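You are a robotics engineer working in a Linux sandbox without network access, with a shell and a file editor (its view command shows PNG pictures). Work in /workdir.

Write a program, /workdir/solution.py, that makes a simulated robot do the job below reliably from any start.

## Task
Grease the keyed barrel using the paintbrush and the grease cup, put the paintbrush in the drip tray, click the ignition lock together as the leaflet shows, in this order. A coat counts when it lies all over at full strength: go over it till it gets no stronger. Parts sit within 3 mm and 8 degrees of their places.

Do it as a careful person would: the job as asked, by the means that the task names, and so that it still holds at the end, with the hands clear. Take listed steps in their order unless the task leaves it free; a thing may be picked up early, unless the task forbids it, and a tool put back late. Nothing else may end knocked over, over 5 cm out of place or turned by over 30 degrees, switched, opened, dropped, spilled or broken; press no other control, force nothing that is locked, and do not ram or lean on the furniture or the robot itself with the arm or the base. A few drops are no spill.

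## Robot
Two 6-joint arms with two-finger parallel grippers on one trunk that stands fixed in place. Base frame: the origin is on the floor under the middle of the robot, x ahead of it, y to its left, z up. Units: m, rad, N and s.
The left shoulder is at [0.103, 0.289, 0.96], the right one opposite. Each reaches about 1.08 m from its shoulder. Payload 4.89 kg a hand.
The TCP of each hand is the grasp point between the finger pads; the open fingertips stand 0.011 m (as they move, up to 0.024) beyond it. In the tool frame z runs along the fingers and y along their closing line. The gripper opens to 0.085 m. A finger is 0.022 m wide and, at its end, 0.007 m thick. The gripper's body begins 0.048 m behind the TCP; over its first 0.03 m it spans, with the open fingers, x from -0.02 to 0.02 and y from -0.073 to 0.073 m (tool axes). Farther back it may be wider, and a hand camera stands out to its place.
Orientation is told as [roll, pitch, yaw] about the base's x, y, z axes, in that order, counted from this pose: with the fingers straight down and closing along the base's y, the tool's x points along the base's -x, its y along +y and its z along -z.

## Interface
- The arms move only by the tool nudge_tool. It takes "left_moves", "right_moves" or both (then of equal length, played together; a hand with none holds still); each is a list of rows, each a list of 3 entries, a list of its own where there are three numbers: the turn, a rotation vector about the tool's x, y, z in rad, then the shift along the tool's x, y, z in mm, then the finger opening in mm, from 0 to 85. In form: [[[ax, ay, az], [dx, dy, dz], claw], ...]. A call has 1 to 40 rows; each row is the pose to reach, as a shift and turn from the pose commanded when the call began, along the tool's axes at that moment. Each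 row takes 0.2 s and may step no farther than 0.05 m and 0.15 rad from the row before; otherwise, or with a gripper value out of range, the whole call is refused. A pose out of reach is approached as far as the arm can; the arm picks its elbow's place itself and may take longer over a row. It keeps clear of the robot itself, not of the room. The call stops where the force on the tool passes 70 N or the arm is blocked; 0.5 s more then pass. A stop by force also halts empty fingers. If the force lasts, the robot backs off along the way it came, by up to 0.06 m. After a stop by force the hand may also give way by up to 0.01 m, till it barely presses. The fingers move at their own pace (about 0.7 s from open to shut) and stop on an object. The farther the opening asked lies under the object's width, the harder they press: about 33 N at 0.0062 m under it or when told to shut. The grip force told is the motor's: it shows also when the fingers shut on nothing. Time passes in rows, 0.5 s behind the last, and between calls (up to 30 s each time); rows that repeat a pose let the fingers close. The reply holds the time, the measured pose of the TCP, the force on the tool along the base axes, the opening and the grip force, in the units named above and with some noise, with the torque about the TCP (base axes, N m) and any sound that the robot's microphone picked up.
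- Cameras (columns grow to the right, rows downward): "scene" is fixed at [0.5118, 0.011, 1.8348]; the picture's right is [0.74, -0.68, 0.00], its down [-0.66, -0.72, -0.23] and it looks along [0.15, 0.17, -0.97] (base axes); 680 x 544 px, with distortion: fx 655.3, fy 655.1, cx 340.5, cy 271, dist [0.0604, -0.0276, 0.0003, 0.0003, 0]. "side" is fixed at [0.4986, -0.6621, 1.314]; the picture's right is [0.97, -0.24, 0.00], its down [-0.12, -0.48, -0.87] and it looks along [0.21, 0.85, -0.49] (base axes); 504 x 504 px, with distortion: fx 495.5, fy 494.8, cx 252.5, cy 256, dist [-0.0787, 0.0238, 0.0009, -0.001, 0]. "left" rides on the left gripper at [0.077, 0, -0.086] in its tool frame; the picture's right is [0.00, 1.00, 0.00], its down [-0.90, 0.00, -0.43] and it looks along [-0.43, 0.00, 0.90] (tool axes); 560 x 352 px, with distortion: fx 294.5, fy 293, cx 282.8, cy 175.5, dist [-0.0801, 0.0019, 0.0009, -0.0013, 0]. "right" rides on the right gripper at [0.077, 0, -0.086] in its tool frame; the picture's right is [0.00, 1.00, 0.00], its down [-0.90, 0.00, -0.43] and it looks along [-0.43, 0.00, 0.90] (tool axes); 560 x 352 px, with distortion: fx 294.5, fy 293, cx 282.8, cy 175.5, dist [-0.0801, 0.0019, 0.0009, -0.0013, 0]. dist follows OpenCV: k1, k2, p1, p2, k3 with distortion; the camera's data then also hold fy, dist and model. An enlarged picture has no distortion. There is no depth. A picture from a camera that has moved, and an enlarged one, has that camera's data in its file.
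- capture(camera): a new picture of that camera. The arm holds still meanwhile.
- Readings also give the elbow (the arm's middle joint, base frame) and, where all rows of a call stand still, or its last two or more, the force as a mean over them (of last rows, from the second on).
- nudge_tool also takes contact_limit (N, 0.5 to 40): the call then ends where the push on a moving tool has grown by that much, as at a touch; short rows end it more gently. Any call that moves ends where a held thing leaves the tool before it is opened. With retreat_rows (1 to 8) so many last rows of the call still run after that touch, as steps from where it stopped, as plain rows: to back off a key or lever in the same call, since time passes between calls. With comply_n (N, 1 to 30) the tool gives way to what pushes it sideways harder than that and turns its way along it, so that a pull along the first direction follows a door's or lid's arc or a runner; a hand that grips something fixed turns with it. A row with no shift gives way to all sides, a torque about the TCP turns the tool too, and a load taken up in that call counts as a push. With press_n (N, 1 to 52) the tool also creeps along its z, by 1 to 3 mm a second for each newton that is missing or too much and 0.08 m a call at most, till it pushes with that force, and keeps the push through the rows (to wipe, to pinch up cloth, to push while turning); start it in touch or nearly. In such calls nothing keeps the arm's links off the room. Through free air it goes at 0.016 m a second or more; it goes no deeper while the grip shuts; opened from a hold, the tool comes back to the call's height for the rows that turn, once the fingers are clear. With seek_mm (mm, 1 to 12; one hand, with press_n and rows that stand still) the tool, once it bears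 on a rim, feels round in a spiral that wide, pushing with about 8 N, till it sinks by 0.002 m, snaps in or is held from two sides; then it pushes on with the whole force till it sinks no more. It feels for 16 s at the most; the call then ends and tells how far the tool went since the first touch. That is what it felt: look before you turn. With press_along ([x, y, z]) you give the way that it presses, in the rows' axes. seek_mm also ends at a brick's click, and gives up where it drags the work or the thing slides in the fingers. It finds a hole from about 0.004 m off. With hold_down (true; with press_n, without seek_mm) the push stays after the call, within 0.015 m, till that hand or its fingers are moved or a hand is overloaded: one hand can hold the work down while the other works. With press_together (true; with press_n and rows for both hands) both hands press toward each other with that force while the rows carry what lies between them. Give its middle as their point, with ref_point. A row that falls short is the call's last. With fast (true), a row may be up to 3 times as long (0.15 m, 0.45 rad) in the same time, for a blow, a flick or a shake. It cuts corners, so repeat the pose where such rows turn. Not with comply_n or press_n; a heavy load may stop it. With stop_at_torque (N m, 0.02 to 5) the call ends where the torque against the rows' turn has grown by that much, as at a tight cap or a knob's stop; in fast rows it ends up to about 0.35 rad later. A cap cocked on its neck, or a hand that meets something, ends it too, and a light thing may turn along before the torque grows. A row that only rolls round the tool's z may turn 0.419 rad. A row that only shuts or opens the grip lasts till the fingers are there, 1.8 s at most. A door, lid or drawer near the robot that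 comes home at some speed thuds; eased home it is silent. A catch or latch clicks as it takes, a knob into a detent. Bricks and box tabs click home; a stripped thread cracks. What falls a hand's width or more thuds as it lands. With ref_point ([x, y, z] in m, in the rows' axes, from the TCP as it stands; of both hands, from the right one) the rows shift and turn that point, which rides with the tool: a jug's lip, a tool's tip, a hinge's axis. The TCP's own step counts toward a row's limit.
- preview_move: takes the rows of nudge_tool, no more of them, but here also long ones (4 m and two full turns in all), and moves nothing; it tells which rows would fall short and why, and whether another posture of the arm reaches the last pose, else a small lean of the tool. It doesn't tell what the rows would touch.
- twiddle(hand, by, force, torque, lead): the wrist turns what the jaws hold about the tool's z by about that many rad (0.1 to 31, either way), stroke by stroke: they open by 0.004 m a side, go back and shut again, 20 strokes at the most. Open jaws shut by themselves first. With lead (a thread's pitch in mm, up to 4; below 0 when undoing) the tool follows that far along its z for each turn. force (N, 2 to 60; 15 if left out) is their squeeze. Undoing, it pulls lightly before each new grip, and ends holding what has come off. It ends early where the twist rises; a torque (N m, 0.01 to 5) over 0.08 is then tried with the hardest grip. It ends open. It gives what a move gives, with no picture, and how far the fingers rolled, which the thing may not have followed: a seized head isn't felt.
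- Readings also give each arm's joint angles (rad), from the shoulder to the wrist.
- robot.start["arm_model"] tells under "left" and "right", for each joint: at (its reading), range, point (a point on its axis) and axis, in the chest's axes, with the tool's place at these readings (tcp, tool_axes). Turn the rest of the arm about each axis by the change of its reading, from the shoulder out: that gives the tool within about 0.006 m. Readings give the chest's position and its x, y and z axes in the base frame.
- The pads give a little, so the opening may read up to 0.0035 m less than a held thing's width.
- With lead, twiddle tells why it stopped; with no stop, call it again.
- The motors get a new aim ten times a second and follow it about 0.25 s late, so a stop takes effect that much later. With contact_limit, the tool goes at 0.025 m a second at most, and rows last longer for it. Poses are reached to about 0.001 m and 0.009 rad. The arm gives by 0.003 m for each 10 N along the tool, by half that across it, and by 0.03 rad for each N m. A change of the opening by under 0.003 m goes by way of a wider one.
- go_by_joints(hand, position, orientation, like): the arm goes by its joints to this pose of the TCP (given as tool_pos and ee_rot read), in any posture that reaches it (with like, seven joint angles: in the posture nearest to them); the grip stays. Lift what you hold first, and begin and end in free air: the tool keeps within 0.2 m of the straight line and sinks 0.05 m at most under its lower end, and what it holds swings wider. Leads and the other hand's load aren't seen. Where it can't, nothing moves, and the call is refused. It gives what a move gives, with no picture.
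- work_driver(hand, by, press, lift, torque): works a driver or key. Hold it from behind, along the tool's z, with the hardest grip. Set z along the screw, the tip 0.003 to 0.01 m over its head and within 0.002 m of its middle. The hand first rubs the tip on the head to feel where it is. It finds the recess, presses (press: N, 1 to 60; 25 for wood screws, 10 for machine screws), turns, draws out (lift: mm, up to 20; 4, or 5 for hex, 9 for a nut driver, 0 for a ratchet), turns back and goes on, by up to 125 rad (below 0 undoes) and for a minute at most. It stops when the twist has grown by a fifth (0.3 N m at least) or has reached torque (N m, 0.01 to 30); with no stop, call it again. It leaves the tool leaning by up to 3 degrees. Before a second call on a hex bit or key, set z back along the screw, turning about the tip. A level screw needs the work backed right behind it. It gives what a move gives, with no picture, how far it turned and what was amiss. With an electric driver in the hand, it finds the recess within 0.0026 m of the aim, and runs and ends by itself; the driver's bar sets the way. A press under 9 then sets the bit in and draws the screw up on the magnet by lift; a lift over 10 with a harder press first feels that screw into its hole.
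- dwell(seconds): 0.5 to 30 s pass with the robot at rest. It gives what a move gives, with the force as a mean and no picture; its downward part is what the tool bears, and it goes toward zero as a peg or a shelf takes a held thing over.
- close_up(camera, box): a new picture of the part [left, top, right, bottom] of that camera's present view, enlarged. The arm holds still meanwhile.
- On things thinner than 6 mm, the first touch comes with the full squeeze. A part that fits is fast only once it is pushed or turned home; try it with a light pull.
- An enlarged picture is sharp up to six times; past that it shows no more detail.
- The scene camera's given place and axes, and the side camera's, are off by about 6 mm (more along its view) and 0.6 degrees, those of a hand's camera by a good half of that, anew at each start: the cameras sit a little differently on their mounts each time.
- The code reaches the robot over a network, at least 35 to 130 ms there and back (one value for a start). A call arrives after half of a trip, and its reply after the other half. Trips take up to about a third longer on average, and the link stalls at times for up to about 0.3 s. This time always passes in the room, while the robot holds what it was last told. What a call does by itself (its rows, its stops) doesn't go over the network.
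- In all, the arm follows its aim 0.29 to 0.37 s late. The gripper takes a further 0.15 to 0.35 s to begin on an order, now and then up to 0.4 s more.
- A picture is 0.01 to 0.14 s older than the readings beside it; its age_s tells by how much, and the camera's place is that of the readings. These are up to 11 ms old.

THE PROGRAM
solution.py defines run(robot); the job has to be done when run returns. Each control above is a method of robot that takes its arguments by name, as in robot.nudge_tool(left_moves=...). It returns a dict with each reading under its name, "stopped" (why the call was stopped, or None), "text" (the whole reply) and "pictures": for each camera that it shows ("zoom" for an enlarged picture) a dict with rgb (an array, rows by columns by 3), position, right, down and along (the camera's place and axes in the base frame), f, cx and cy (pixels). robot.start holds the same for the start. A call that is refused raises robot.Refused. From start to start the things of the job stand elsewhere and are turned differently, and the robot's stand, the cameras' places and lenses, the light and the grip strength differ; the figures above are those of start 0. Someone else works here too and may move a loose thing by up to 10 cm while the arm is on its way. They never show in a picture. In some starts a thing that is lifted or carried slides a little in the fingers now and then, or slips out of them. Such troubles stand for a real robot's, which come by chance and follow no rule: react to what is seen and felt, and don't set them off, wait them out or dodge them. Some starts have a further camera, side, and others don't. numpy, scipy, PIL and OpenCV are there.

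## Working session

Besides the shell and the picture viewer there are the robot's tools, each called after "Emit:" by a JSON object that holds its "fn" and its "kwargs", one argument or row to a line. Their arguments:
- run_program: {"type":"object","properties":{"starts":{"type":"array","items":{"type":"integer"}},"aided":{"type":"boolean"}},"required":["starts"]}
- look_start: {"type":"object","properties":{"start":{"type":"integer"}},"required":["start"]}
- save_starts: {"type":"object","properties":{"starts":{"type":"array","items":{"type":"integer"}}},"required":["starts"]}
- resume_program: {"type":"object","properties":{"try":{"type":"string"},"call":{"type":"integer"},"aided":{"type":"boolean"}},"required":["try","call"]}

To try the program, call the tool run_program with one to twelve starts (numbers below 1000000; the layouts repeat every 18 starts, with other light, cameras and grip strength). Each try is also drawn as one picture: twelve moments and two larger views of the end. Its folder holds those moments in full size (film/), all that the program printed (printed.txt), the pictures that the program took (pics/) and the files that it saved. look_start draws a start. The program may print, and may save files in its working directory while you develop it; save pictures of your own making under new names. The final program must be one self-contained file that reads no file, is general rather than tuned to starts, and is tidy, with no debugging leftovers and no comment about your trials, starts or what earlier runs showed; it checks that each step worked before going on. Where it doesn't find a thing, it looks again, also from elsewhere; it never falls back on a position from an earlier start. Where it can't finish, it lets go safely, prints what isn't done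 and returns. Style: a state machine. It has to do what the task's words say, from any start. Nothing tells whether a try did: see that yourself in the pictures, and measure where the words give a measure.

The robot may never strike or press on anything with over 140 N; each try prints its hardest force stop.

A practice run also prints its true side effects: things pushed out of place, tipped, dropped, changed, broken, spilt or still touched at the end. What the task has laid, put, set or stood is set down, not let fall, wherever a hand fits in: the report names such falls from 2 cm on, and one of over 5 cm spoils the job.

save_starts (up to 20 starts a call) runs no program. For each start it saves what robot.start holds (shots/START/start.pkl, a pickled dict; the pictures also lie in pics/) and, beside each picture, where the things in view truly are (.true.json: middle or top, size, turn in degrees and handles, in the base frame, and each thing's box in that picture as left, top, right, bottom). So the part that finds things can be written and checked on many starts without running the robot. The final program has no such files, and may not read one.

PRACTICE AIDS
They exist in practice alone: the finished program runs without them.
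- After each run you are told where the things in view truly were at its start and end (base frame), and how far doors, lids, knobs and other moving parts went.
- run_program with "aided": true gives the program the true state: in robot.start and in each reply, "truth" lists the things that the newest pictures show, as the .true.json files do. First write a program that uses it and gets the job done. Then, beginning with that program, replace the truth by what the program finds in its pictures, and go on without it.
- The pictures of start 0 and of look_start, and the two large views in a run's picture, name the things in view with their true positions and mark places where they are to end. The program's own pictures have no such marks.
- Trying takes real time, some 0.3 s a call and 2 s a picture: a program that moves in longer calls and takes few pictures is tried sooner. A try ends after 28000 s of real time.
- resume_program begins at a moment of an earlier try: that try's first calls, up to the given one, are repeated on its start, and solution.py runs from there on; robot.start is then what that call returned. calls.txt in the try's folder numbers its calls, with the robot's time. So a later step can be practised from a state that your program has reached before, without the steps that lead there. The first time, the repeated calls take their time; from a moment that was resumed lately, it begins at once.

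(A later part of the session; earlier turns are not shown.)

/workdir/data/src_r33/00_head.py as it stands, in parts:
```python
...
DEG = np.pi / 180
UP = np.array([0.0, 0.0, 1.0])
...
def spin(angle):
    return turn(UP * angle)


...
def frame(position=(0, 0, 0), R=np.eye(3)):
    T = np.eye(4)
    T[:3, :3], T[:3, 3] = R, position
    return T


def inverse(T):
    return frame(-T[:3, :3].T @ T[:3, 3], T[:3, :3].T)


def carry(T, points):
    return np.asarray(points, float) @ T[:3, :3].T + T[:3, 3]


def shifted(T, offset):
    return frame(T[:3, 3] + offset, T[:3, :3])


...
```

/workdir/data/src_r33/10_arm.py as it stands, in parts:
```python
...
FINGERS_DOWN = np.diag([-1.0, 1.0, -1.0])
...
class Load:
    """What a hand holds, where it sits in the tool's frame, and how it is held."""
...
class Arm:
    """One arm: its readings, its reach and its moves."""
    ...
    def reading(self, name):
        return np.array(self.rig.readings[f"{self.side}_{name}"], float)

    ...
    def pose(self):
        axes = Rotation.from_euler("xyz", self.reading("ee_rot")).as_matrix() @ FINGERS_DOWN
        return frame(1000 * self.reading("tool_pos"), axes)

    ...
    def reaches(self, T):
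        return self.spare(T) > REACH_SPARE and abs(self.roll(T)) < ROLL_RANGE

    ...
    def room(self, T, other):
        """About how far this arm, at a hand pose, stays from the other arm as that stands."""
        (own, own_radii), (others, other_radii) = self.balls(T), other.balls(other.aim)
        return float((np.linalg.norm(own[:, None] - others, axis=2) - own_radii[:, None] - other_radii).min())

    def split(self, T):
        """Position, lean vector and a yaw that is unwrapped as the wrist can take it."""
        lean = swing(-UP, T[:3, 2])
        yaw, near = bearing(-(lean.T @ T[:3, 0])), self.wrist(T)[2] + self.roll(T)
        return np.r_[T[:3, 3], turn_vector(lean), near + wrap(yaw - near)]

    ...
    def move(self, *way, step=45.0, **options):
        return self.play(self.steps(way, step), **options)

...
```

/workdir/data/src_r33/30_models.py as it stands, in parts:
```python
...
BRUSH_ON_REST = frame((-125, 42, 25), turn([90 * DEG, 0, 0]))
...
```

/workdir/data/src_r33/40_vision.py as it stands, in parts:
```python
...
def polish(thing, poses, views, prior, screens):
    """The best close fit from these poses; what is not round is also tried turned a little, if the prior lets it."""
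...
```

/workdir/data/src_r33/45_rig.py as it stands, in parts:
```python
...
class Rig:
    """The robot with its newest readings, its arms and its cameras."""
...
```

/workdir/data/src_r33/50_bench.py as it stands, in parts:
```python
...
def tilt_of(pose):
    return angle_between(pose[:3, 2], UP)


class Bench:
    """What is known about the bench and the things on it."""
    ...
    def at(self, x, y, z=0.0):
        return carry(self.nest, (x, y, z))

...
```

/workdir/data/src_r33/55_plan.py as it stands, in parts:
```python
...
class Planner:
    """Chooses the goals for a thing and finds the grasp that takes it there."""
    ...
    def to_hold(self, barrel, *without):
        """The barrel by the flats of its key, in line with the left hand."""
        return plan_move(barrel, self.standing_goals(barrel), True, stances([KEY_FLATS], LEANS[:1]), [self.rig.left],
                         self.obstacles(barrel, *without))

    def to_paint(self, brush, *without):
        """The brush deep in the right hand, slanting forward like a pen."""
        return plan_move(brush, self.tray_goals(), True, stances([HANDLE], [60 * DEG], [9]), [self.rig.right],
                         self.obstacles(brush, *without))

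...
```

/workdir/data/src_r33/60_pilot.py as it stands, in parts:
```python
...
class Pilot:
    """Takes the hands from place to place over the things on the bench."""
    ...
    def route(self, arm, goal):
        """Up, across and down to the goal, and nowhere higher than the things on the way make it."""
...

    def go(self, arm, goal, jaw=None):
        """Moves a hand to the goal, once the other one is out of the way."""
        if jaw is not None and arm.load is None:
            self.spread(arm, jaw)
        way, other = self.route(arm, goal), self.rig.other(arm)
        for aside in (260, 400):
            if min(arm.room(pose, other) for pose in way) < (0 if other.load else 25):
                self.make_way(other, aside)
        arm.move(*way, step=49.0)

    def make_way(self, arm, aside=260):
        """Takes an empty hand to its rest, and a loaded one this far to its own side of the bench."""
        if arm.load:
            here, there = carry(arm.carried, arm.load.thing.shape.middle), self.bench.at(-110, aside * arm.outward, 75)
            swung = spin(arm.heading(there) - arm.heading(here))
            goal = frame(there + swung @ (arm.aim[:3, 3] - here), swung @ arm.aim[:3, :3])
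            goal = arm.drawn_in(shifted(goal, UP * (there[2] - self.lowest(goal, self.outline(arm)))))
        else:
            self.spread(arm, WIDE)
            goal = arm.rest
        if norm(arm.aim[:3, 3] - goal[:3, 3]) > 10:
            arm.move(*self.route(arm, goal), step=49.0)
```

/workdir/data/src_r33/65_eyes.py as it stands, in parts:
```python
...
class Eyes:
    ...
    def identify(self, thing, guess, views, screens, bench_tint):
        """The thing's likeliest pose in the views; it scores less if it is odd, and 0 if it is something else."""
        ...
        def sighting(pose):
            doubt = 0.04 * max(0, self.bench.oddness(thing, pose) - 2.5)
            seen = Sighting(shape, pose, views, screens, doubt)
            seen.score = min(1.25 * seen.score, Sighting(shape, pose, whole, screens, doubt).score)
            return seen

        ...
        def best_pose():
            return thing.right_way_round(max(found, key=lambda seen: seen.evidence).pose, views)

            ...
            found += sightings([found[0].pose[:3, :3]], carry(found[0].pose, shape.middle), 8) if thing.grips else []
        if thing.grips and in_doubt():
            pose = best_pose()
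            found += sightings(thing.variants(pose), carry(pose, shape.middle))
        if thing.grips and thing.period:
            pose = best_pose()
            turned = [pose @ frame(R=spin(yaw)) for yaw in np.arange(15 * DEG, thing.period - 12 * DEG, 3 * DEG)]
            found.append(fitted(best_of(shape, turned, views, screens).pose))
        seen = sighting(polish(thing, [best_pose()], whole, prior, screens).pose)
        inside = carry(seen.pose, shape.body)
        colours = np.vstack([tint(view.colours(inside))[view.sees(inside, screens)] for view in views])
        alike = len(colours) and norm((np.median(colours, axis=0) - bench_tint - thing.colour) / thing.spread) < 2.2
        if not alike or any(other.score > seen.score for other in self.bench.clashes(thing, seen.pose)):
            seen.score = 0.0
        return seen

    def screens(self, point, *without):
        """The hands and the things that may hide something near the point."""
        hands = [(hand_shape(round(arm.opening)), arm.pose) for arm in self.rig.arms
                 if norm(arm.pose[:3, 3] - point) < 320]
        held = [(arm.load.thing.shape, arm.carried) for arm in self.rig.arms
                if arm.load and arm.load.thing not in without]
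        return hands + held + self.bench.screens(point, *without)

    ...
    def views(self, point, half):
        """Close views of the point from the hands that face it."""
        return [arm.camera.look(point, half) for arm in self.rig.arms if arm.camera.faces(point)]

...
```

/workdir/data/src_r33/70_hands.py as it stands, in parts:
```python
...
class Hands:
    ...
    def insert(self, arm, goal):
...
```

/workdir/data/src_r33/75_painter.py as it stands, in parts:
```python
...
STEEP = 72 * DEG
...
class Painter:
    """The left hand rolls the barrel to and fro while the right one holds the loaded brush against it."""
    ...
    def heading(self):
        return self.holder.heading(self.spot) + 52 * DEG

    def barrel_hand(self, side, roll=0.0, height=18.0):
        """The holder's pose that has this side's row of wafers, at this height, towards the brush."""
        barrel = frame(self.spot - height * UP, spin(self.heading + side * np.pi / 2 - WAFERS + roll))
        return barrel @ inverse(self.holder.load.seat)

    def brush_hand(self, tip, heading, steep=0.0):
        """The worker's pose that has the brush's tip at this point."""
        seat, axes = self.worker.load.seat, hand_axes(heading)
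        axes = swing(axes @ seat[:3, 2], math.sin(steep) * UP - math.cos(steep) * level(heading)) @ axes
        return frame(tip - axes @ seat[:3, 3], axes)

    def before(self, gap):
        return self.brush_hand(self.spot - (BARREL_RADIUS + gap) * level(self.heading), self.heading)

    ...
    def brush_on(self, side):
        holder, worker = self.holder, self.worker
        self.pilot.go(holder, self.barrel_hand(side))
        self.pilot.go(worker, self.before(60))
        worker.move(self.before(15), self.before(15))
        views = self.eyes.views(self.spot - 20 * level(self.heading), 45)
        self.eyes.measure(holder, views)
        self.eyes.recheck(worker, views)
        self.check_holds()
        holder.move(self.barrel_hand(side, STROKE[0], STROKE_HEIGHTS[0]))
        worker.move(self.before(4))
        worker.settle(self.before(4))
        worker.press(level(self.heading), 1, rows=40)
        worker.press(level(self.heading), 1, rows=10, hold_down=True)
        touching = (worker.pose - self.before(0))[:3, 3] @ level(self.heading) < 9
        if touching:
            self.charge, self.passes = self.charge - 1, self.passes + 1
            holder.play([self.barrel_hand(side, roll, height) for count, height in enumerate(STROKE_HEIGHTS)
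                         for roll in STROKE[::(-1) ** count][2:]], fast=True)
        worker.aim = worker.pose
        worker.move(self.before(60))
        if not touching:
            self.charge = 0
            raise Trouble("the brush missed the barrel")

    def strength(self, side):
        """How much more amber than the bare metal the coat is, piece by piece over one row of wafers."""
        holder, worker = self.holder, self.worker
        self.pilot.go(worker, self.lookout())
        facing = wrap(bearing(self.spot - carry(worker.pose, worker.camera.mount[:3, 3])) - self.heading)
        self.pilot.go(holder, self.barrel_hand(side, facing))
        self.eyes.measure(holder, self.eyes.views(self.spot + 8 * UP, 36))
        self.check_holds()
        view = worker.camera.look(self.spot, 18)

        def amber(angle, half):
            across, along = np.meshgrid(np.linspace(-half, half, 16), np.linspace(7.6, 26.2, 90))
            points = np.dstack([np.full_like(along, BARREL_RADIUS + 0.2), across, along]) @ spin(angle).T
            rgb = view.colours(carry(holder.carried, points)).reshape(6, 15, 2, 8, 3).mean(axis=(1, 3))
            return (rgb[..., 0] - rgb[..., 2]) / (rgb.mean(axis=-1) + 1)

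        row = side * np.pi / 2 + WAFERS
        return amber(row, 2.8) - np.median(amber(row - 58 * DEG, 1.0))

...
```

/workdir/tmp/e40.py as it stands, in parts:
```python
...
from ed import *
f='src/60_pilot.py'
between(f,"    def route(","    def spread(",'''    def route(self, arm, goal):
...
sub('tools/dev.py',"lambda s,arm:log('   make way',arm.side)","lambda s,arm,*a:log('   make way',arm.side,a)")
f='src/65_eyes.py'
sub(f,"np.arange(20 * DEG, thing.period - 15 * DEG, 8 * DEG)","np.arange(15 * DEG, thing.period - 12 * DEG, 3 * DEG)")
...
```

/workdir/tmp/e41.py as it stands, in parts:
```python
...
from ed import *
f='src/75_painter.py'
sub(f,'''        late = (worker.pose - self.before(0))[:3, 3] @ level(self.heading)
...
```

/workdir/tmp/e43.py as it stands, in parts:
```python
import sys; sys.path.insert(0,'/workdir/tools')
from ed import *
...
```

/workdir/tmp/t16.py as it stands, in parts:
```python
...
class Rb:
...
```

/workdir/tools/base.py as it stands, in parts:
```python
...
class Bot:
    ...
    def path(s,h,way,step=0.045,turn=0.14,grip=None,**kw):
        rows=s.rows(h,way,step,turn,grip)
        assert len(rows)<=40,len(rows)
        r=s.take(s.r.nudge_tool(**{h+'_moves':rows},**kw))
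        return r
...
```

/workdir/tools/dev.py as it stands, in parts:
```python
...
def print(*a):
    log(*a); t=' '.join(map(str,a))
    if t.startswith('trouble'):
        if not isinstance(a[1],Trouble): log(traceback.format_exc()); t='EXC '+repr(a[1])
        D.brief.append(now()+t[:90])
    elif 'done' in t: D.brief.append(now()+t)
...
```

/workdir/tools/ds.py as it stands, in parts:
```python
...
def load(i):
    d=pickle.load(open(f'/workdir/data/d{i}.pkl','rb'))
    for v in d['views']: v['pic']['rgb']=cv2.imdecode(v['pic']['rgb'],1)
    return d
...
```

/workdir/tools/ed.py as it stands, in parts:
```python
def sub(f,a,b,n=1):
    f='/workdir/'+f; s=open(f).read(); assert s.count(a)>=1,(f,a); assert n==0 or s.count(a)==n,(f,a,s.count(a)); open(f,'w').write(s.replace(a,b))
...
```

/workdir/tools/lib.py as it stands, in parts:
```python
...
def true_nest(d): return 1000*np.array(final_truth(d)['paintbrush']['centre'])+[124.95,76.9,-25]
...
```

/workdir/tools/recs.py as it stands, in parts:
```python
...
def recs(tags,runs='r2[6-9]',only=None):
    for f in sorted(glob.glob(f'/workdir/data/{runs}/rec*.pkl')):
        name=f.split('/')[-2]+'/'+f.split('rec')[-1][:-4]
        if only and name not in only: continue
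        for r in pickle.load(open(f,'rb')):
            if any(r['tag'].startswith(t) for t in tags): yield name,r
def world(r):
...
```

```bash
cd /workdir; show(){ echo "=== $1"; grep -v -E "^.{12}\s+~ \['(stopped in row|heard)" data/r33/log$1.txt | grep -B$2 -A$3 "trouble" | cut -c1-170; }; show 93 22 30; show 105 8 14; show 106 9 3 | head -40
```

```text
=== 93
 623.1 #261    weigh keyed barrel [-34.7 130.   15. ] t0 y-0 s0.68 v2 tool d[ 0.2 -0.2  0.6][ 0.2  0.1 -0. ] 
 624.7 #262     lined up [-34.8 129.8  15.8] t0 y-0 goal [-34.8 130.1   7.9] t0 y-0
 627.2 #263     feel left touched [-35.1 129.    8.9] t0 y-0 F[0.7 0.6 0.4] left [  0.1   1.  -11. ]
 627.2 #263     let go left w=6.6
 639.9 #270    inspect keyed barrel [-35.1 129.1   8.4] t0 y-179 s0.66 raw0.66 guess[-35.  129.   38.3] 
 639.9 #270    640 s  SURVEY
 673.3 #288    inspect drip tray [100.6 -90.   -1.5] t0 y1 s0.80 raw0.80 guess[100.9 -90.6   6.4] 
 686.3 #292    inspect paintbrush [103.7  41.1   6.7] t90 y1 s0.85 raw0.85 guess[105.1 -91.4   6.9] 
 686.3 #292    scores [0.72, 0.68, 0.52, 0.53, 0.12, 0.82, 0.57, 0.43, 0.38]
 686.3 #292    686 s  FIT_PART
 686.3 #292    grip switch base left c0.9 w32.4 a0 z13 lean0 goal [ 0.  0. 10.] t0 y-0
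 703.8 #295    refine switch base [-176.1 -108.7    0. ] t0 y-77 s0.64 d[-0.4 -0.2  0. ][-0.  -0.   0.1] 
 712.4 #301    gripped w=32.0 f=28
 718.9 #304     feel left free [ 0.1 -0.2 26. ] t0 y-0 F[ 0.8  0.  -0.2] left [ 0.   0.2 -0. ]
 724.1 #307    weigh switch base [ 0.1  0.1 26.7] t0 y-0 s0.55 v2 tool d[-0.1  0.1 -0.8][-0.2  0.4  0.4] 
 728.0 #310     lined up [-0.   0.3 22.6] t0 y0 goal [-0.2  0.2 10.2] t0 y-0
 730.3 #311     feel left touched [ 0.3  0.4 10.8] t0 y0 F[ 0.1  0.1 -0.5] left [-0.6 -0.2 -3.7]
 730.3 #311     let go left w=32.0
 734.0 #316    refine switch base [ 0.5  0.4 10.2] t0 y-0 s0.64 d[0.6 0.2 0. ][ 0.1  0.1 -0.1] 
 734.0 #316    734 s  SURVEY
 747.0 #326    scores [0.71, 0.71, 0.65, 0.12, 0.81, 0.56, 0.43, 0.38]
 747.0 #326    747 s  FIT_PART
 747.0 #326  trouble: the contact rotor cannot be taken where it lies
 747.0 #326    747 s  RECOVER
 779.1 #327     eased [-416.5  477.2  279.4] F[-0.2  0.6  0.8]
 780.4 #328     eased [-417.4 -645.1  279.5] F[-0.2  0.  -0.5]
 780.4 #328    780 s  SURVEY
 798.2 #340    inspect contact rotor [  17.1 -131.3   12.8] t101 y175 s0.57 raw0.57 guess[  16.  -140.1   11.2] 
 810.4 #344    inspect contact rotor [  17.7 -131.3   13.6] t101 y171 s0.55 raw0.55 guess[  16.  -140.1   11.2] 
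 824.7 #352    inspect contact rotor [105.2 412.3   8.4] t45 y-37 s0.53 raw0.58 guess[ 99.9 406.9  15. ] 
 838.6 #356    inspect contact rotor [  93.3 -195.5   40.9] t64 y-90 s-0.03 raw0.58 guess[  83.  -188.    23.6] 
 850.5 #360    inspect contact rotor [-178.1  105.5   10.3] t173 y-0 s0.00 raw0.88 guess[-176.6   99.2    9.1] 
 861.4 #364    inspect contact rotor [  96.3 -116.2    7.9] t76 y94 s0.42 raw0.48 guess[  81.1 -142.1   24.1] 
 877.8 #370    inspect contact rotor [219.8  53.7   7.9] t54 y-98 s0.49 raw0.67 guess[172.3  72.9  11.2] 
 877.8 #370    scores [0.72, 0.71, 0.65, 0.82, 0.56, 0.43, 0.38]
 877.8 #370    878 s  FIT_PART
 877.8 #370    grip contact rotor left c3.5 w22 a115 z7 lean14 goal [-49.5 280.1  10.7] t90 y90
 897.1 #372    refine contact rotor [  17.8 -129.4   13.6] t101 y172 s0.75 d[ 0.1  2.  -0. ][-0.  -0.   0.6] 
 905.4 #378    gripped w=21.6 f=27
 913.3 #381     feel left free [-49.8 279.8  18.4] t90 y90 F[-0.5  0.  -0.5] left [0.3 0.2 0.4]
 917.7 #384    weigh contact rotor [-50.  279.9  17.9] t87 y90 s0.54 v2 tool d[ 0.1 -0.1  0.5][ 0.   3.3 -0.2] 
 921.2 #387     lined up [-49.7 280.6  18.2] t90 y90 goal [-49.5 280.1  10.7] t90 y90
 923.4 #388     feel left touched [-49.1 279.6  12.8] t90 y90 F[0.4 0.2 1. ] left [ -0.3   0.5 -12. ]
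 923.4 #388     let go left w=21.6
 941.1 #396    inspect contact rotor [-52.5 284.9  11.2] t90 y-90 s0.73 raw0.73 guess[-58.1 279.5  12.8] 
 941.1 #396    grip contact rotor left c2.5 w22 a75 z14 lean15 goal [ 25.4 205.   11.5] t22 y1
 950.3 #398    refine contact rotor [-52.7 284.7  11.2] t90 y-90 s0.77 d[-0.3 -0.2 -0. ][ 0.  -0.2  0.1] 
 957.8 #403    gripped w=20.9 f=28
 966.2 #406     feel left free [ 25.6 204.6  19.3] t22 y1 F[ 0.3  1.  -0.3] left [-0.3  0.4  0.1]
 973.9 #411    weigh contact rotor [ 25.8 205.1  18.8] t21 y1 s0.75 v2 tool d[-0.8 -0.2  0.1][0.  0.7 0.4] 
 977.5 #414     lined up [ 25.7 205.4  19.5] t22 y1 goal [ 25.4 205.   11.5] t22 y1
 980.1 #415     feel left touched [ 24.7 205.5  11.4] t22 y1 F[-0.1  0.   0.4] left [ 0.6 -0.7 -9.9]
 980.1 #415     let go left w=20.9
=== 105
 379.3 #156    strength -1 [[64, 54, 42, 42, 46, 60], [58, 48, 38, 39, 41, 52]]
 379.3 #156    379 s  GREASE
 379.3 #156     make way left (260,)
 388.3 #159    refine grease cup [ -11.3 -173.3   -0. ] t0 y-3 s0.47 d[-0.2  0.   0.1][-0.1  0.  -0. ] 
 394.6 #163     feel right free [ -11.3 -170.8   45.2] t18 y47 F[-0.4 -0.3 -0.1] left [-0.5 -2.7  0.8]
 397.1 #164     feel right touched [ -12.2 -171.7   38.8] t18 y47 F[-0.8 -0.3  1.2] left [  0.5  -1.7 -22.8]
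 401.6 #166     make way left (260,)
 413.0 #172    weigh keyed barrel [-111.   262.5   75.2] t0 y-54 s0.00 v1 tool d[ 0. -0.  0.][-0.  0.  0.] 
 413.0 #172  trouble: the keyed barrel is not seen in the left hand
 413.0 #172    413 s  RECOVER
 415.4 #173     eased [-111.   262.5   75.2] t0 y-54 F[ 0.3  0.  -0.2]
 416.7 #174     eased [-174.8   41.7   61.2] t90 y-54 F[-0.1  0.5 -0.4]
 425.8 #180     feel right free [-124.5   41.7   41.2] t90 y0 F[-0.2 -0.7  0.1] left [-0.7  0.2  0.1]
 428.6 #183     lined up [-125.2   41.    42.2] t90 y0 goal [-125.1   41.8   25. ] t90 y0
 432.9 #184     feel right touched [-125.3   41.2   26. ] t90 y0 F[-0.7  1.2  0.7] left [  0.1   0.7 -10.7]
 432.9 #184     let go right w=6.5
 446.8 #189     feel left free [-125.7  250.     7.6] t0 y45 F[-0.1  0.  -0.8] left [ 0.4 -0.3  0.4]
 449.6 #192    weigh keyed barrel [-124.8  251.6    7.2] t1 y45 s0.61 v2 tool d[ 1.5 -0.5  0.6][0.3 0.6 0. ] 
 452.8 #195     lined up [-124.7  249.6    8.4] t0 y45 goal [-125.3  249.8    0. ] t0 y45
 455.4 #196     feel left touched [-125.   249.7    1.5] t0 y45 F[-0.8  0.6  0.9] left [  0.   -0.1 -11.5]
 455.4 #196     let go left w=6.6
 469.1 #203    inspect keyed barrel [-125.2  248.7   -0.6] t0 y44 s0.63 raw0.63 guess[-125.2  249.8   30.9] 
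 469.1 #203    469 s  SURVEY
=== 106
 231.6 #80     refine grease cup [  -3.8 -168.3   -0. ] t0 y8 s0.56 d[-0.2  0.5  0.1][-0.2 -0.1  0. ] 
 236.1 #82      feel right free [  -3.9 -167.7   45.8] t18 y38 F[ 0.3 -0.1 -0.1] left [-0.2  0.1  0.2]
 238.3 #83      feel right touched [  -3.6 -167.4   39.9] t18 y38 F[ 0.6 -1.2  0.4] left [ -0.5  -0.2 -23.9]
 239.8 #84     240 s  TAKE_BARREL
 239.8 #84     grip keyed barrel left c0.1 w6.4 a0 z40 lean0 goal [-34.9 160.    8. ] t0 y-180
 239.8 #84      make way right (260,)
 242.4 #85      make way right (400,)
 250.2 #87       ~ ['left hand out of reach, approached as far as the arm can: row 18 (row 18: the arm would meet the other arm; sh']
 251.9 #89       ~ ['left hand out of reach, approached as far as the arm can: row 1 (row 1: the arm would meet the other arm; shor']
 251.9 #89   trouble: the left arm did not arrive: it fell short
 251.9 #89     252 s  RECOVER
 253.2 #90      eased [-148.7 -132.9  108.2] F[ 1.1 -0.2  0.4]
 254.5 #91      eased [-125.2 -361.4   76.5] t18 y20 F[ 0.3 -0.7 -0.2]
--
 315.0 #119     make way right (400,)
 323.8 #122    refine keyed barrel [-180.3 -173.6    0.4] t0 y51 s0.71 d[-0.5  0.2  0. ][ 0.2 -0.  -1.5] 
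 332.1 #128    gripped w=6.4 f=25
 333.6 #129    334 s  GREASE
 333.6 #129    spot [-34.9 160.   70. ]
 344.5 #135    weigh keyed barrel [-36.9 161.6  54. ] t1 y108 s0.65 v2 tool d[ 1.  -0.1 -1.4][0.1 0.9 0. ] 
 344.5 #135    weigh paintbrush [-52.  146.5  73.2] t92 y-50 s0.46 v2 tool d[-1.7  0.7 -2.5][ 0.1 -1.4  0. ] 
 356.5 #138     press 1 {'rows': 40} [-40.4 155.4  70.3] t90 y-50 F[-1.3 -0.4 -0.4]
 359.1 #139     press 1 {'rows': 10, 'hold_down': True} [-40.4 155.4  70.3] t90 y-50 F[-0.4 -0.6 -0.4]
 361.4 #140  trouble: the keyed barrel slipped out of the left hand
 361.4 #140    361 s  RECOVER
 362.7 #141     eased [-34.2 159.3 123.6] F[ 0.1 -0.6  0.4]
 364.0 #142     eased [-40.4 155.4  70.3] t90 y-50 F[ 1.2 -0.4 -1.1]
--
 379.4 #147     feel right touched [-124.5   42.    27.2] t90 y-0 F[ 0.  -0.6  0. ] left [ -0.5   0.1 -12.4]
 379.4 #147     let go right w=6.3
 382.9 #150    383 s  SURVEY
 404.3 #161    inspect paintbrush [-124.6   42.8   25.7] t90 y0 s0.82 raw0.82 guess[-124.   -88.7   25. ] 
 413.0 #165    inspect keyed barrel [-114.9  148.3    8.4] t93 y178 s0.54 raw0.54 guess[-117.7  179.1   18. ] 
 413.0 #165    scores [0.65, 0.79, 0.66, 0.5, 0.74, 0.8, 0.53, 0.67]
 413.0 #165    413 s  TAKE_BRUSH
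 413.0 #165    grip keyed barrel left c5.6 w13.6 a65 z13 lean28 goal [-34.9 160.    8. ] t0 y-45
 432.1 #167    refine keyed barrel [-113.2  156.4    8.4] t93 y178 s0.03 d[ 1.7  8.1 -0. ][-0.  -0.   0.1] 
 432.1 #167  trouble: the keyed barrel is no longer where it was
 432.1 #167    432 s  RECOVER
```

```bash
cd /workdir; grep "rotor" data/r33/log93.txt | head -3 | cut -c1-140; cd runs/033_start93; ls v*otor* | head -4; python3 ../../tmp/m.py $(ls v*otor* | head -3) v0372*; cp tmp/o.jpg /workdir/tmp/o.jpg 2>/dev/null; cat ../../tmp/m.py
```

```text
 144.5 #69     inspect contact rotor [  17.5 -131.9   12.8] t99 y171 s0.54 raw0.54 guess[  16.  -140.    11.2] 
 221.5 #95     inspect contact rotor [  17.3 -131.9   13. ] t99 y172 s0.53 raw0.53 guess[  16.  -140.    11.2] 
 233.2 #99     inspect contact rotor [119.5 158.9  29.8] t30 y-12 s0.00 raw0.15 guess[128.6 173.7   8.8] 
v0069_ins_otor.jpg
v0095_ins_otor.jpg
v0099_ins_otor.jpg
v0103_ins_otor.jpg
import sys,cv2,numpy as np
ims=[cv2.imread(f) for f in sys.argv[1:]]; w=max(i.shape[1] for i in ims)
cv2.imwrite('/workdir/tmp/o.jpg',np.vstack([cv2.copyMakeBorder(i,0,0,0,w-i.shape[1],0) for i in ims]),[1,85])
```

View /workdir/tmp/o.jpg

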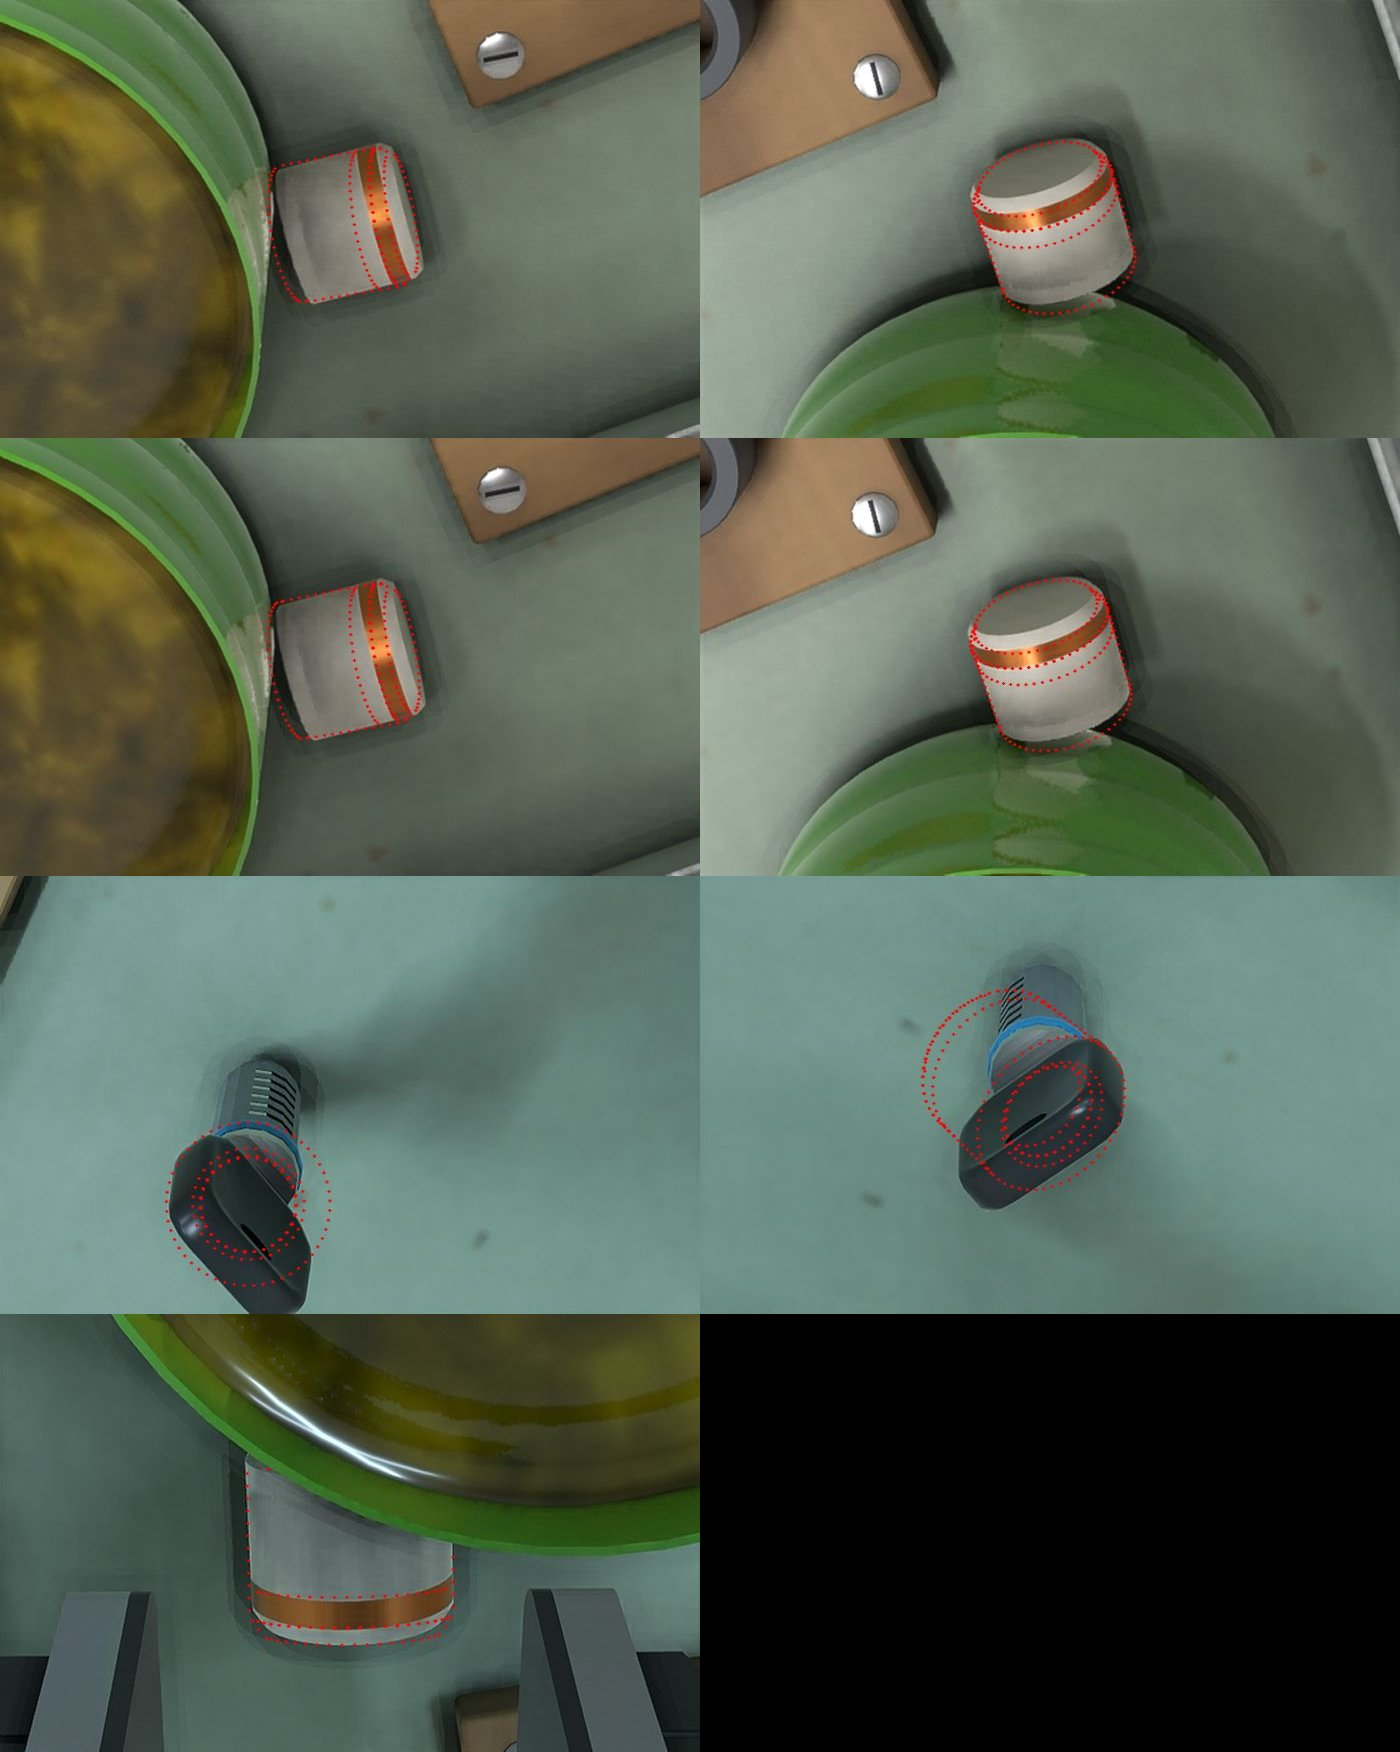

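```bash
cd /workdir; cat > tmp/e44.py <<'E'
import sys; sys.path.insert(0,'/workdir/tools')
from ed import *
sub('src/65_eyes.py',"        seen = sighting(polish(thing, [best_pose()], whole, prior, screens).pose)\n","""        starts = best_pose() @ np.array([frame(along * UP) for along in (0, -2.5, 2.5)])
        seen = sighting(polish(thing, starts, whole, prior, screens).pose)
""")
E
python3 tmp/e44.py; cat > tmp/t98.py <<'E'
exec(open("/workdir/tools/recs.py").read())
cv2.setNumThreads(1)
for name,r in recs(['ins_otor'],'r33',['r33/93']):
    if r['n'] not in (69,95,340,344): continue
    b,E,th=world(r); vs=views(r); g=r['guess']; th.pose=None; sc=b.screens(carry(g,th.shape.middle),th)
    s=E.identify(th,g,vs,sc,np.array([4.6,-0.16,-0.1])); print(r['n'],s.pose[:3,3]-b.nest[:3,3],tilt_of(s.pose)/DEG,s.score,flush=True)
E
OMP_NUM_THREADS=1 python3 tmp/t98.py; grep -n -A3 "would meet" data/r33/log106.txt | cut -c1-250; grep -c "make way" data/r33/log*.txt;  grep -B1 -A1 "make way" data/r33/log105.txt data/r33/log106.txt| cut -c1-150 | head -70
```

```text
69 [  17.4 -130.7   11.4] 90.44523357194653 0.724878729302251
95 [  17.3 -130.7   11.5] 90.38930137585558 0.7365341096609009
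340 [  17.6 -130.7   11.6] 90.43909763615656 0.7285775795735976
344 [  17.5 -130.7   11.7] 90.44556423369153 0.723915655302481
28: 250.2 #87       ~ ['left hand out of reach, approached as far as the arm can: row 18 (row 18: the arm would meet the other arm; sh']
29: 251.9 #89       ~ ['left hand out of reach, approached as far as the arm can: row 1 (row 1: the arm would meet the other arm; shor']
30- 251.9 #89   trouble: the left arm did not arrive: it fell short
31- 251.9 #89     252 s  RECOVER
32- 253.2 #90      eased [-148.7 -132.9  108.2] F[ 1.1 -0.2  0.4]
data/r33/log100.txt:0
data/r33/log104.txt:0
data/r33/log105.txt:2
data/r33/log106.txt:4
data/r33/log107.txt:1
data/r33/log90.txt:0
data/r33/log91.txt:0
data/r33/log92.txt:1
data/r33/log93.txt:0
data/r33/log96.txt:2
data/r33/log98.txt:0
data/r33/log99.txt:0
data/r33/log105.txt- 379.3 #156    379 s  GREASE
data/r33/log105.txt: 379.3 #156     make way left (260,)
data/r33/log105.txt- 388.3 #159    refine grease cup [ -11.3 -173.3   -0. ] t0 y-3 s0.47 d[-0.2  0.   0.1][-0.1  0.  -0. ] 
--
data/r33/log105.txt- 397.1 #164     feel right touched [ -12.2 -171.7   38.8] t18 y47 F[-0.8 -0.3  1.2] left [  0.5  -1.7 -22.8]
data/r33/log105.txt: 401.6 #166     make way left (260,)
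data/r33/log105.txt- 413.0 #172    weigh keyed barrel [-111.   262.5   75.2] t0 y-54 s0.00 v1 tool d[ 0. -0.  0.][-0.  0.  0.] 
--
data/r33/log106.txt- 239.8 #84     grip keyed barrel left c0.1 w6.4 a0 z40 lean0 goal [-34.9 160.    8. ] t0 y-180
data/r33/log106.txt: 239.8 #84      make way right (260,)
data/r33/log106.txt: 242.4 #85      make way right (400,)
data/r33/log106.txt- 250.2 #87       ~ ['left hand out of reach, approached as far as the arm can: row 18 (row 18: the arm would meet the other arm; s
--
data/r33/log106.txt- 312.4 #118    grip keyed barrel left c0.1 w6.4 a0 z40 lean0 goal [-34.9 160.    8. ] t0 y-180
data/r33/log106.txt: 312.4 #118     make way right (260,)
data/r33/log106.txt: 315.0 #119     make way right (400,)
data/r33/log106.txt- 323.8 #122    refine keyed barrel [-180.3 -173.6    0.4] t0 y51 s0.71 d[-0.5  0.2  0. ][ 0.2 -0.  -1.5] 
```

```bash
cd /workdir; cat > tmp/e45.py <<'E'
import sys; sys.path.insert(0,'/workdir/tools')
from ed import *
f='src/60_pilot.py'
sub(f,'''    def go(self''','''    def fly(self, arm, goal):
        arm.move(*self.route(arm, goal), step=49.0)

    def go(self''')
sub(f,"            arm.move(*self.route(arm, goal), step=49.0)\n","            self.fly(arm, goal)\n")
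sub(f,"(260, 400)","(260, 390, 520)")
f='src/75_painter.py'
sub(f,'''        self.pilot.go(holder, self.barrel_hand(side))
        self.pilot.go(worker, self.before(60))
''','''        self.pilot.go(worker, self.before(60))
        self.pilot.fly(holder, self.barrel_hand(side))
''')
sub(f,"self.pilot.go(holder, self.barrel_hand(side, facing))","self.pilot.fly(holder, self.barrel_hand(side, facing))")
E
python3 tmp/e45.py; cat > tmp/t99.py <<'E'
exec(open('tmp/t16.py').read().split('for i in map')[0])
for i in (16,17,8,2):
    d=pickle.load(open(f'data/d{i}.pkl','rb')); rig=Rig(Rb(d['start'])); b=Bench(); b.nest=frame(true_nest(d)); P=Planner(rig,b); Pi=Pilot(rig,b); Pa=Painter(rig,b,Pi,None)
    for th,p in zip(b.things,pickle.load(open(f'data/scan{i}.pkl','rb'))): th.pose=p
    for th,p in zip(b.parts,pickle.load(open(f'data/close{i}.pkl','rb'))): th.pose=shifted(p,UP*.4)
    b.brush.pose=b.nest@BRUSH_ON_REST
    Arm.pose=property(lambda s:s.aim); Pi.fly=lambda arm,goal:setattr(arm,'aim',goal)
    L,R=rig.arms; L.aim=L.rest; q=P.to_paint(b.brush,*b.parts); R.load=Load(b.brush,inverse(q.grasp)@b.brush.pose,q.grip); b.brush.pose=None
    h=R.heading(b.cup.middle)+120*DEG; dip=Pa.brush_hand(carry(b.cup.pose,(0,0,70)),h,STEEP)
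    for y in (-100,-175,-240):
        b.barrel.pose=frame(b.at(-180,y),spin(.9)); p=P.to_hold(b.barrel); R.aim=dip; out=[]
        if p is None: continue
        way=Pi.route(L,shifted(p.grasp,42*UP))+[p.grasp]
        for a in (260,390,520):
            Pi.make_way(R,a); out.append((round(min(L.room(x,R) for x in way)),(R.aim[:3,3]-b.nest[:3,3]).round(),R.reaches(R.aim)))
        print(i,y,out)
    Arm.pose=_p if '_p' in globals() else property(lambda s: frame(1000*s.reading("tool_pos"),Rotation.from_euler("xyz", s.reading("ee_rot")).as_matrix() @ FINGERS_DOWN))
E
OMP_NUM_THREADS=1 python3 tmp/t99.py
```

```text
16 -100 [(-77, array([-123., -241.,  171.]), True), (7, array([-118., -368.,  171.]), True), (118, array([-114., -497.,  171.]), True)]
16 -175 [(-88, array([-123., -241.,  171.]), True), (-68, array([-118., -368.,  171.]), True), (51, array([-114., -497.,  171.]), True)]
16 -240 [(-84, array([-123., -241.,  171.]), True), (-101, array([-118., -368.,  171.]), True), (-6, array([-114., -497.,  171.]), True)]
17 -100 [(-52, array([-125., -243.,  171.]), True), (23, array([-122., -370.,  171.]), True), (135, array([-118., -498.,  171.]), True)]
17 -175 [(-79, array([-125., -243.,  171.]), True), (-49, array([-122., -370.,  171.]), True), (60, array([-118., -498.,  171.]), True)]
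17 -240 [(-88, array([-125., -243.,  171.]), True), (-84, array([-122., -370.,  171.]), True), (-5, array([-118., -498.,  171.]), True)]
8 -100 [(-55, array([-125., -243.,  171.]), True), (11, array([-119., -369.,  171.]), True), (129, array([-113., -497.,  171.]), True)]
8 -175 [(-85, array([-125., -243.,  171.]), True), (-64, array([-119., -369.,  171.]), True), (57, array([-113., -497.,  171.]), True)]
8 -240 [(-95, array([-125., -243.,  171.]), True), (-90, array([-119., -369.,  171.]), True), (-3, array([-113., -497.,  171.]), True)]
2 -100 [(-85, array([-119., -244.,  186.]), True), (11, array([-115., -373.,  186.]), True), (117, array([-112., -502.,  186.]), True)]
2 -175 [(-98, array([-119., -244.,  186.]), True), (-60, array([-115., -373.,  186.]), True), (44, array([-112., -502.,  186.]), True)]
```

View /workdir/runs/033_start106/film.png

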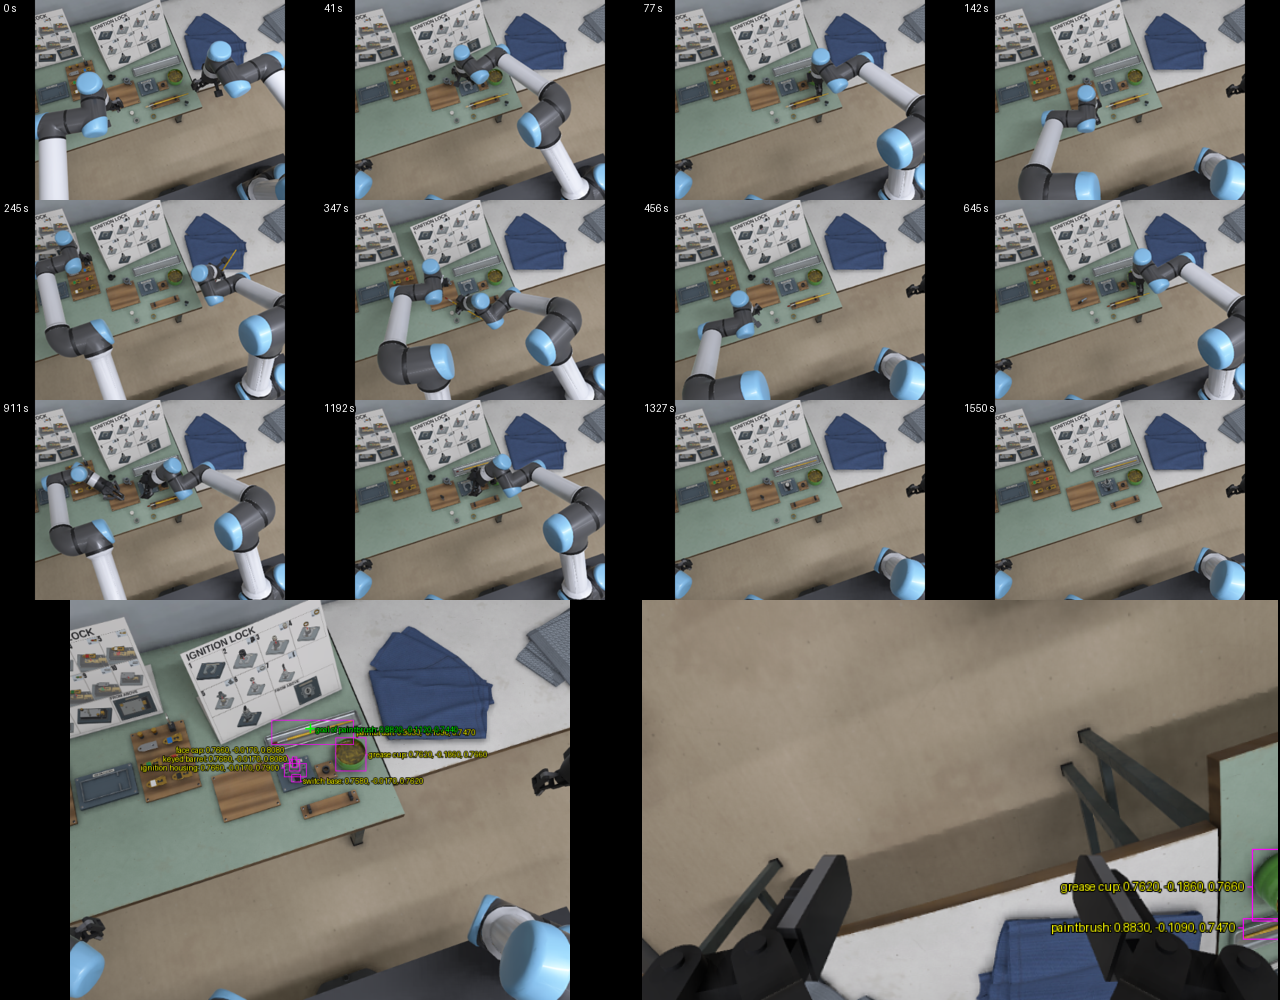

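```bash
cd /workdir; sed -n '/def survey/,/def stow_brush/p' data/src_r31/80_job.py; grep -B1 "make way" data/r33/log92.txt data/r33/log96.txt data/r33/log107.txt | cut -c1-150; grep -H -m1 "inspect keyed" data/r33/log*.txt | cut -c1-90
```

```text
    def survey(self):
        self.eyes.survey()
        self.bench.fitted = list(itertools.takewhile(lambda p: p.clicked or self.bench.seated(p), self.bench.fitted))
        if not self.greased:
            return State.TAKE_BARREL
        if not self.bench.brush_in_tray():
            return State.TAKE_BRUSH
        return State.DONE if self.bench.fitted == self.bench.parts else State.FIT_PART

    def take_barrel(self):
        self.hands.free(self.bench.brush, self.planner.to_paint)
        self.hands.take(self.bench.barrel, self.planner.to_hold)
        return State.TAKE_BRUSH

    def take_brush(self):
        self.hands.take(self.bench.brush, self.planner.to_tray if self.greased else self.planner.to_paint)
        return State.STOW_BRUSH if self.greased else State.GREASE

    def grease(self):
        self.painter.coat()
        self.greased = self.painter.finished()
        return State.STOW_BRUSH if self.greased else State.GREASE

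    def stow_brush(self):
data/r33/log92.txt- 360.9 #138    361 s  GREASE
data/r33/log92.txt: 360.9 #138     make way left (260,)
--
data/r33/log96.txt- 257.8 #85     grip keyed barrel left c0.0 w6.4 a0 z40 lean0 goal [-124.2  250.4   -0.1] t0 y-180
data/r33/log96.txt: 257.8 #85      make way right (260,)
data/r33/log96.txt: 260.4 #86      make way right (400,)
--
data/r33/log107.txt- 261.1 #98     grip keyed barrel left c0.0 w6.4 a0 z40 lean0 goal [-34.5 115.2   8. ] t0 y-180
data/r33/log107.txt: 261.1 #98      make way right (260,)
data/r33/log100.txt: 175.1 #64     inspect keyed barrel [-113.6   81.7    1.4] t0 y-88 s0.
data/r33/log104.txt: 157.7 #61     inspect keyed barrel [220.7 283.5  14.2] t89 y-5 s0.00 
data/r33/log105.txt: 170.6 #76     inspect keyed barrel [226.  289.6   0.3] t70 y-175 s0.0
data/r33/log106.txt: 156.1 #62     inspect keyed barrel [226.7 350.8  12.7] t87 y-2 s0.00 
data/r33/log107.txt: 167.9 #72     inspect keyed barrel [229.2 289.    1. ] t73 y-10 s0.00
data/r33/log90.txt: 174.4 #79     inspect keyed barrel [173.3 326.4  12.7] t74 y-75 s0.00 
data/r33/log91.txt: 158.7 #62     inspect keyed barrel [225.9 349.3  14.4] t85 y-0 s0.00 r
data/r33/log92.txt: 158.4 #67     inspect keyed barrel [219.8 284.1  16. ] t93 y-7 s0.00 r
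data/r33/log93.txt: 195.7 #91     inspect keyed barrel [229.9 289.3   0.6] t71 y-172 s0.00
data/r33/log96.txt: 171.0 #63     inspect keyed barrel [228.  349.3  13.2] t84 y86 s0.00 r
data/r33/log98.txt: 155.5 #61     inspect keyed barrel [226.7 351.2  14.2] t90 y-1 s0.00 r
data/r33/log99.txt: 170.4 #68     inspect keyed barrel [ 66.9 189.9   9. ] t0 y14 s0.64 ra
```

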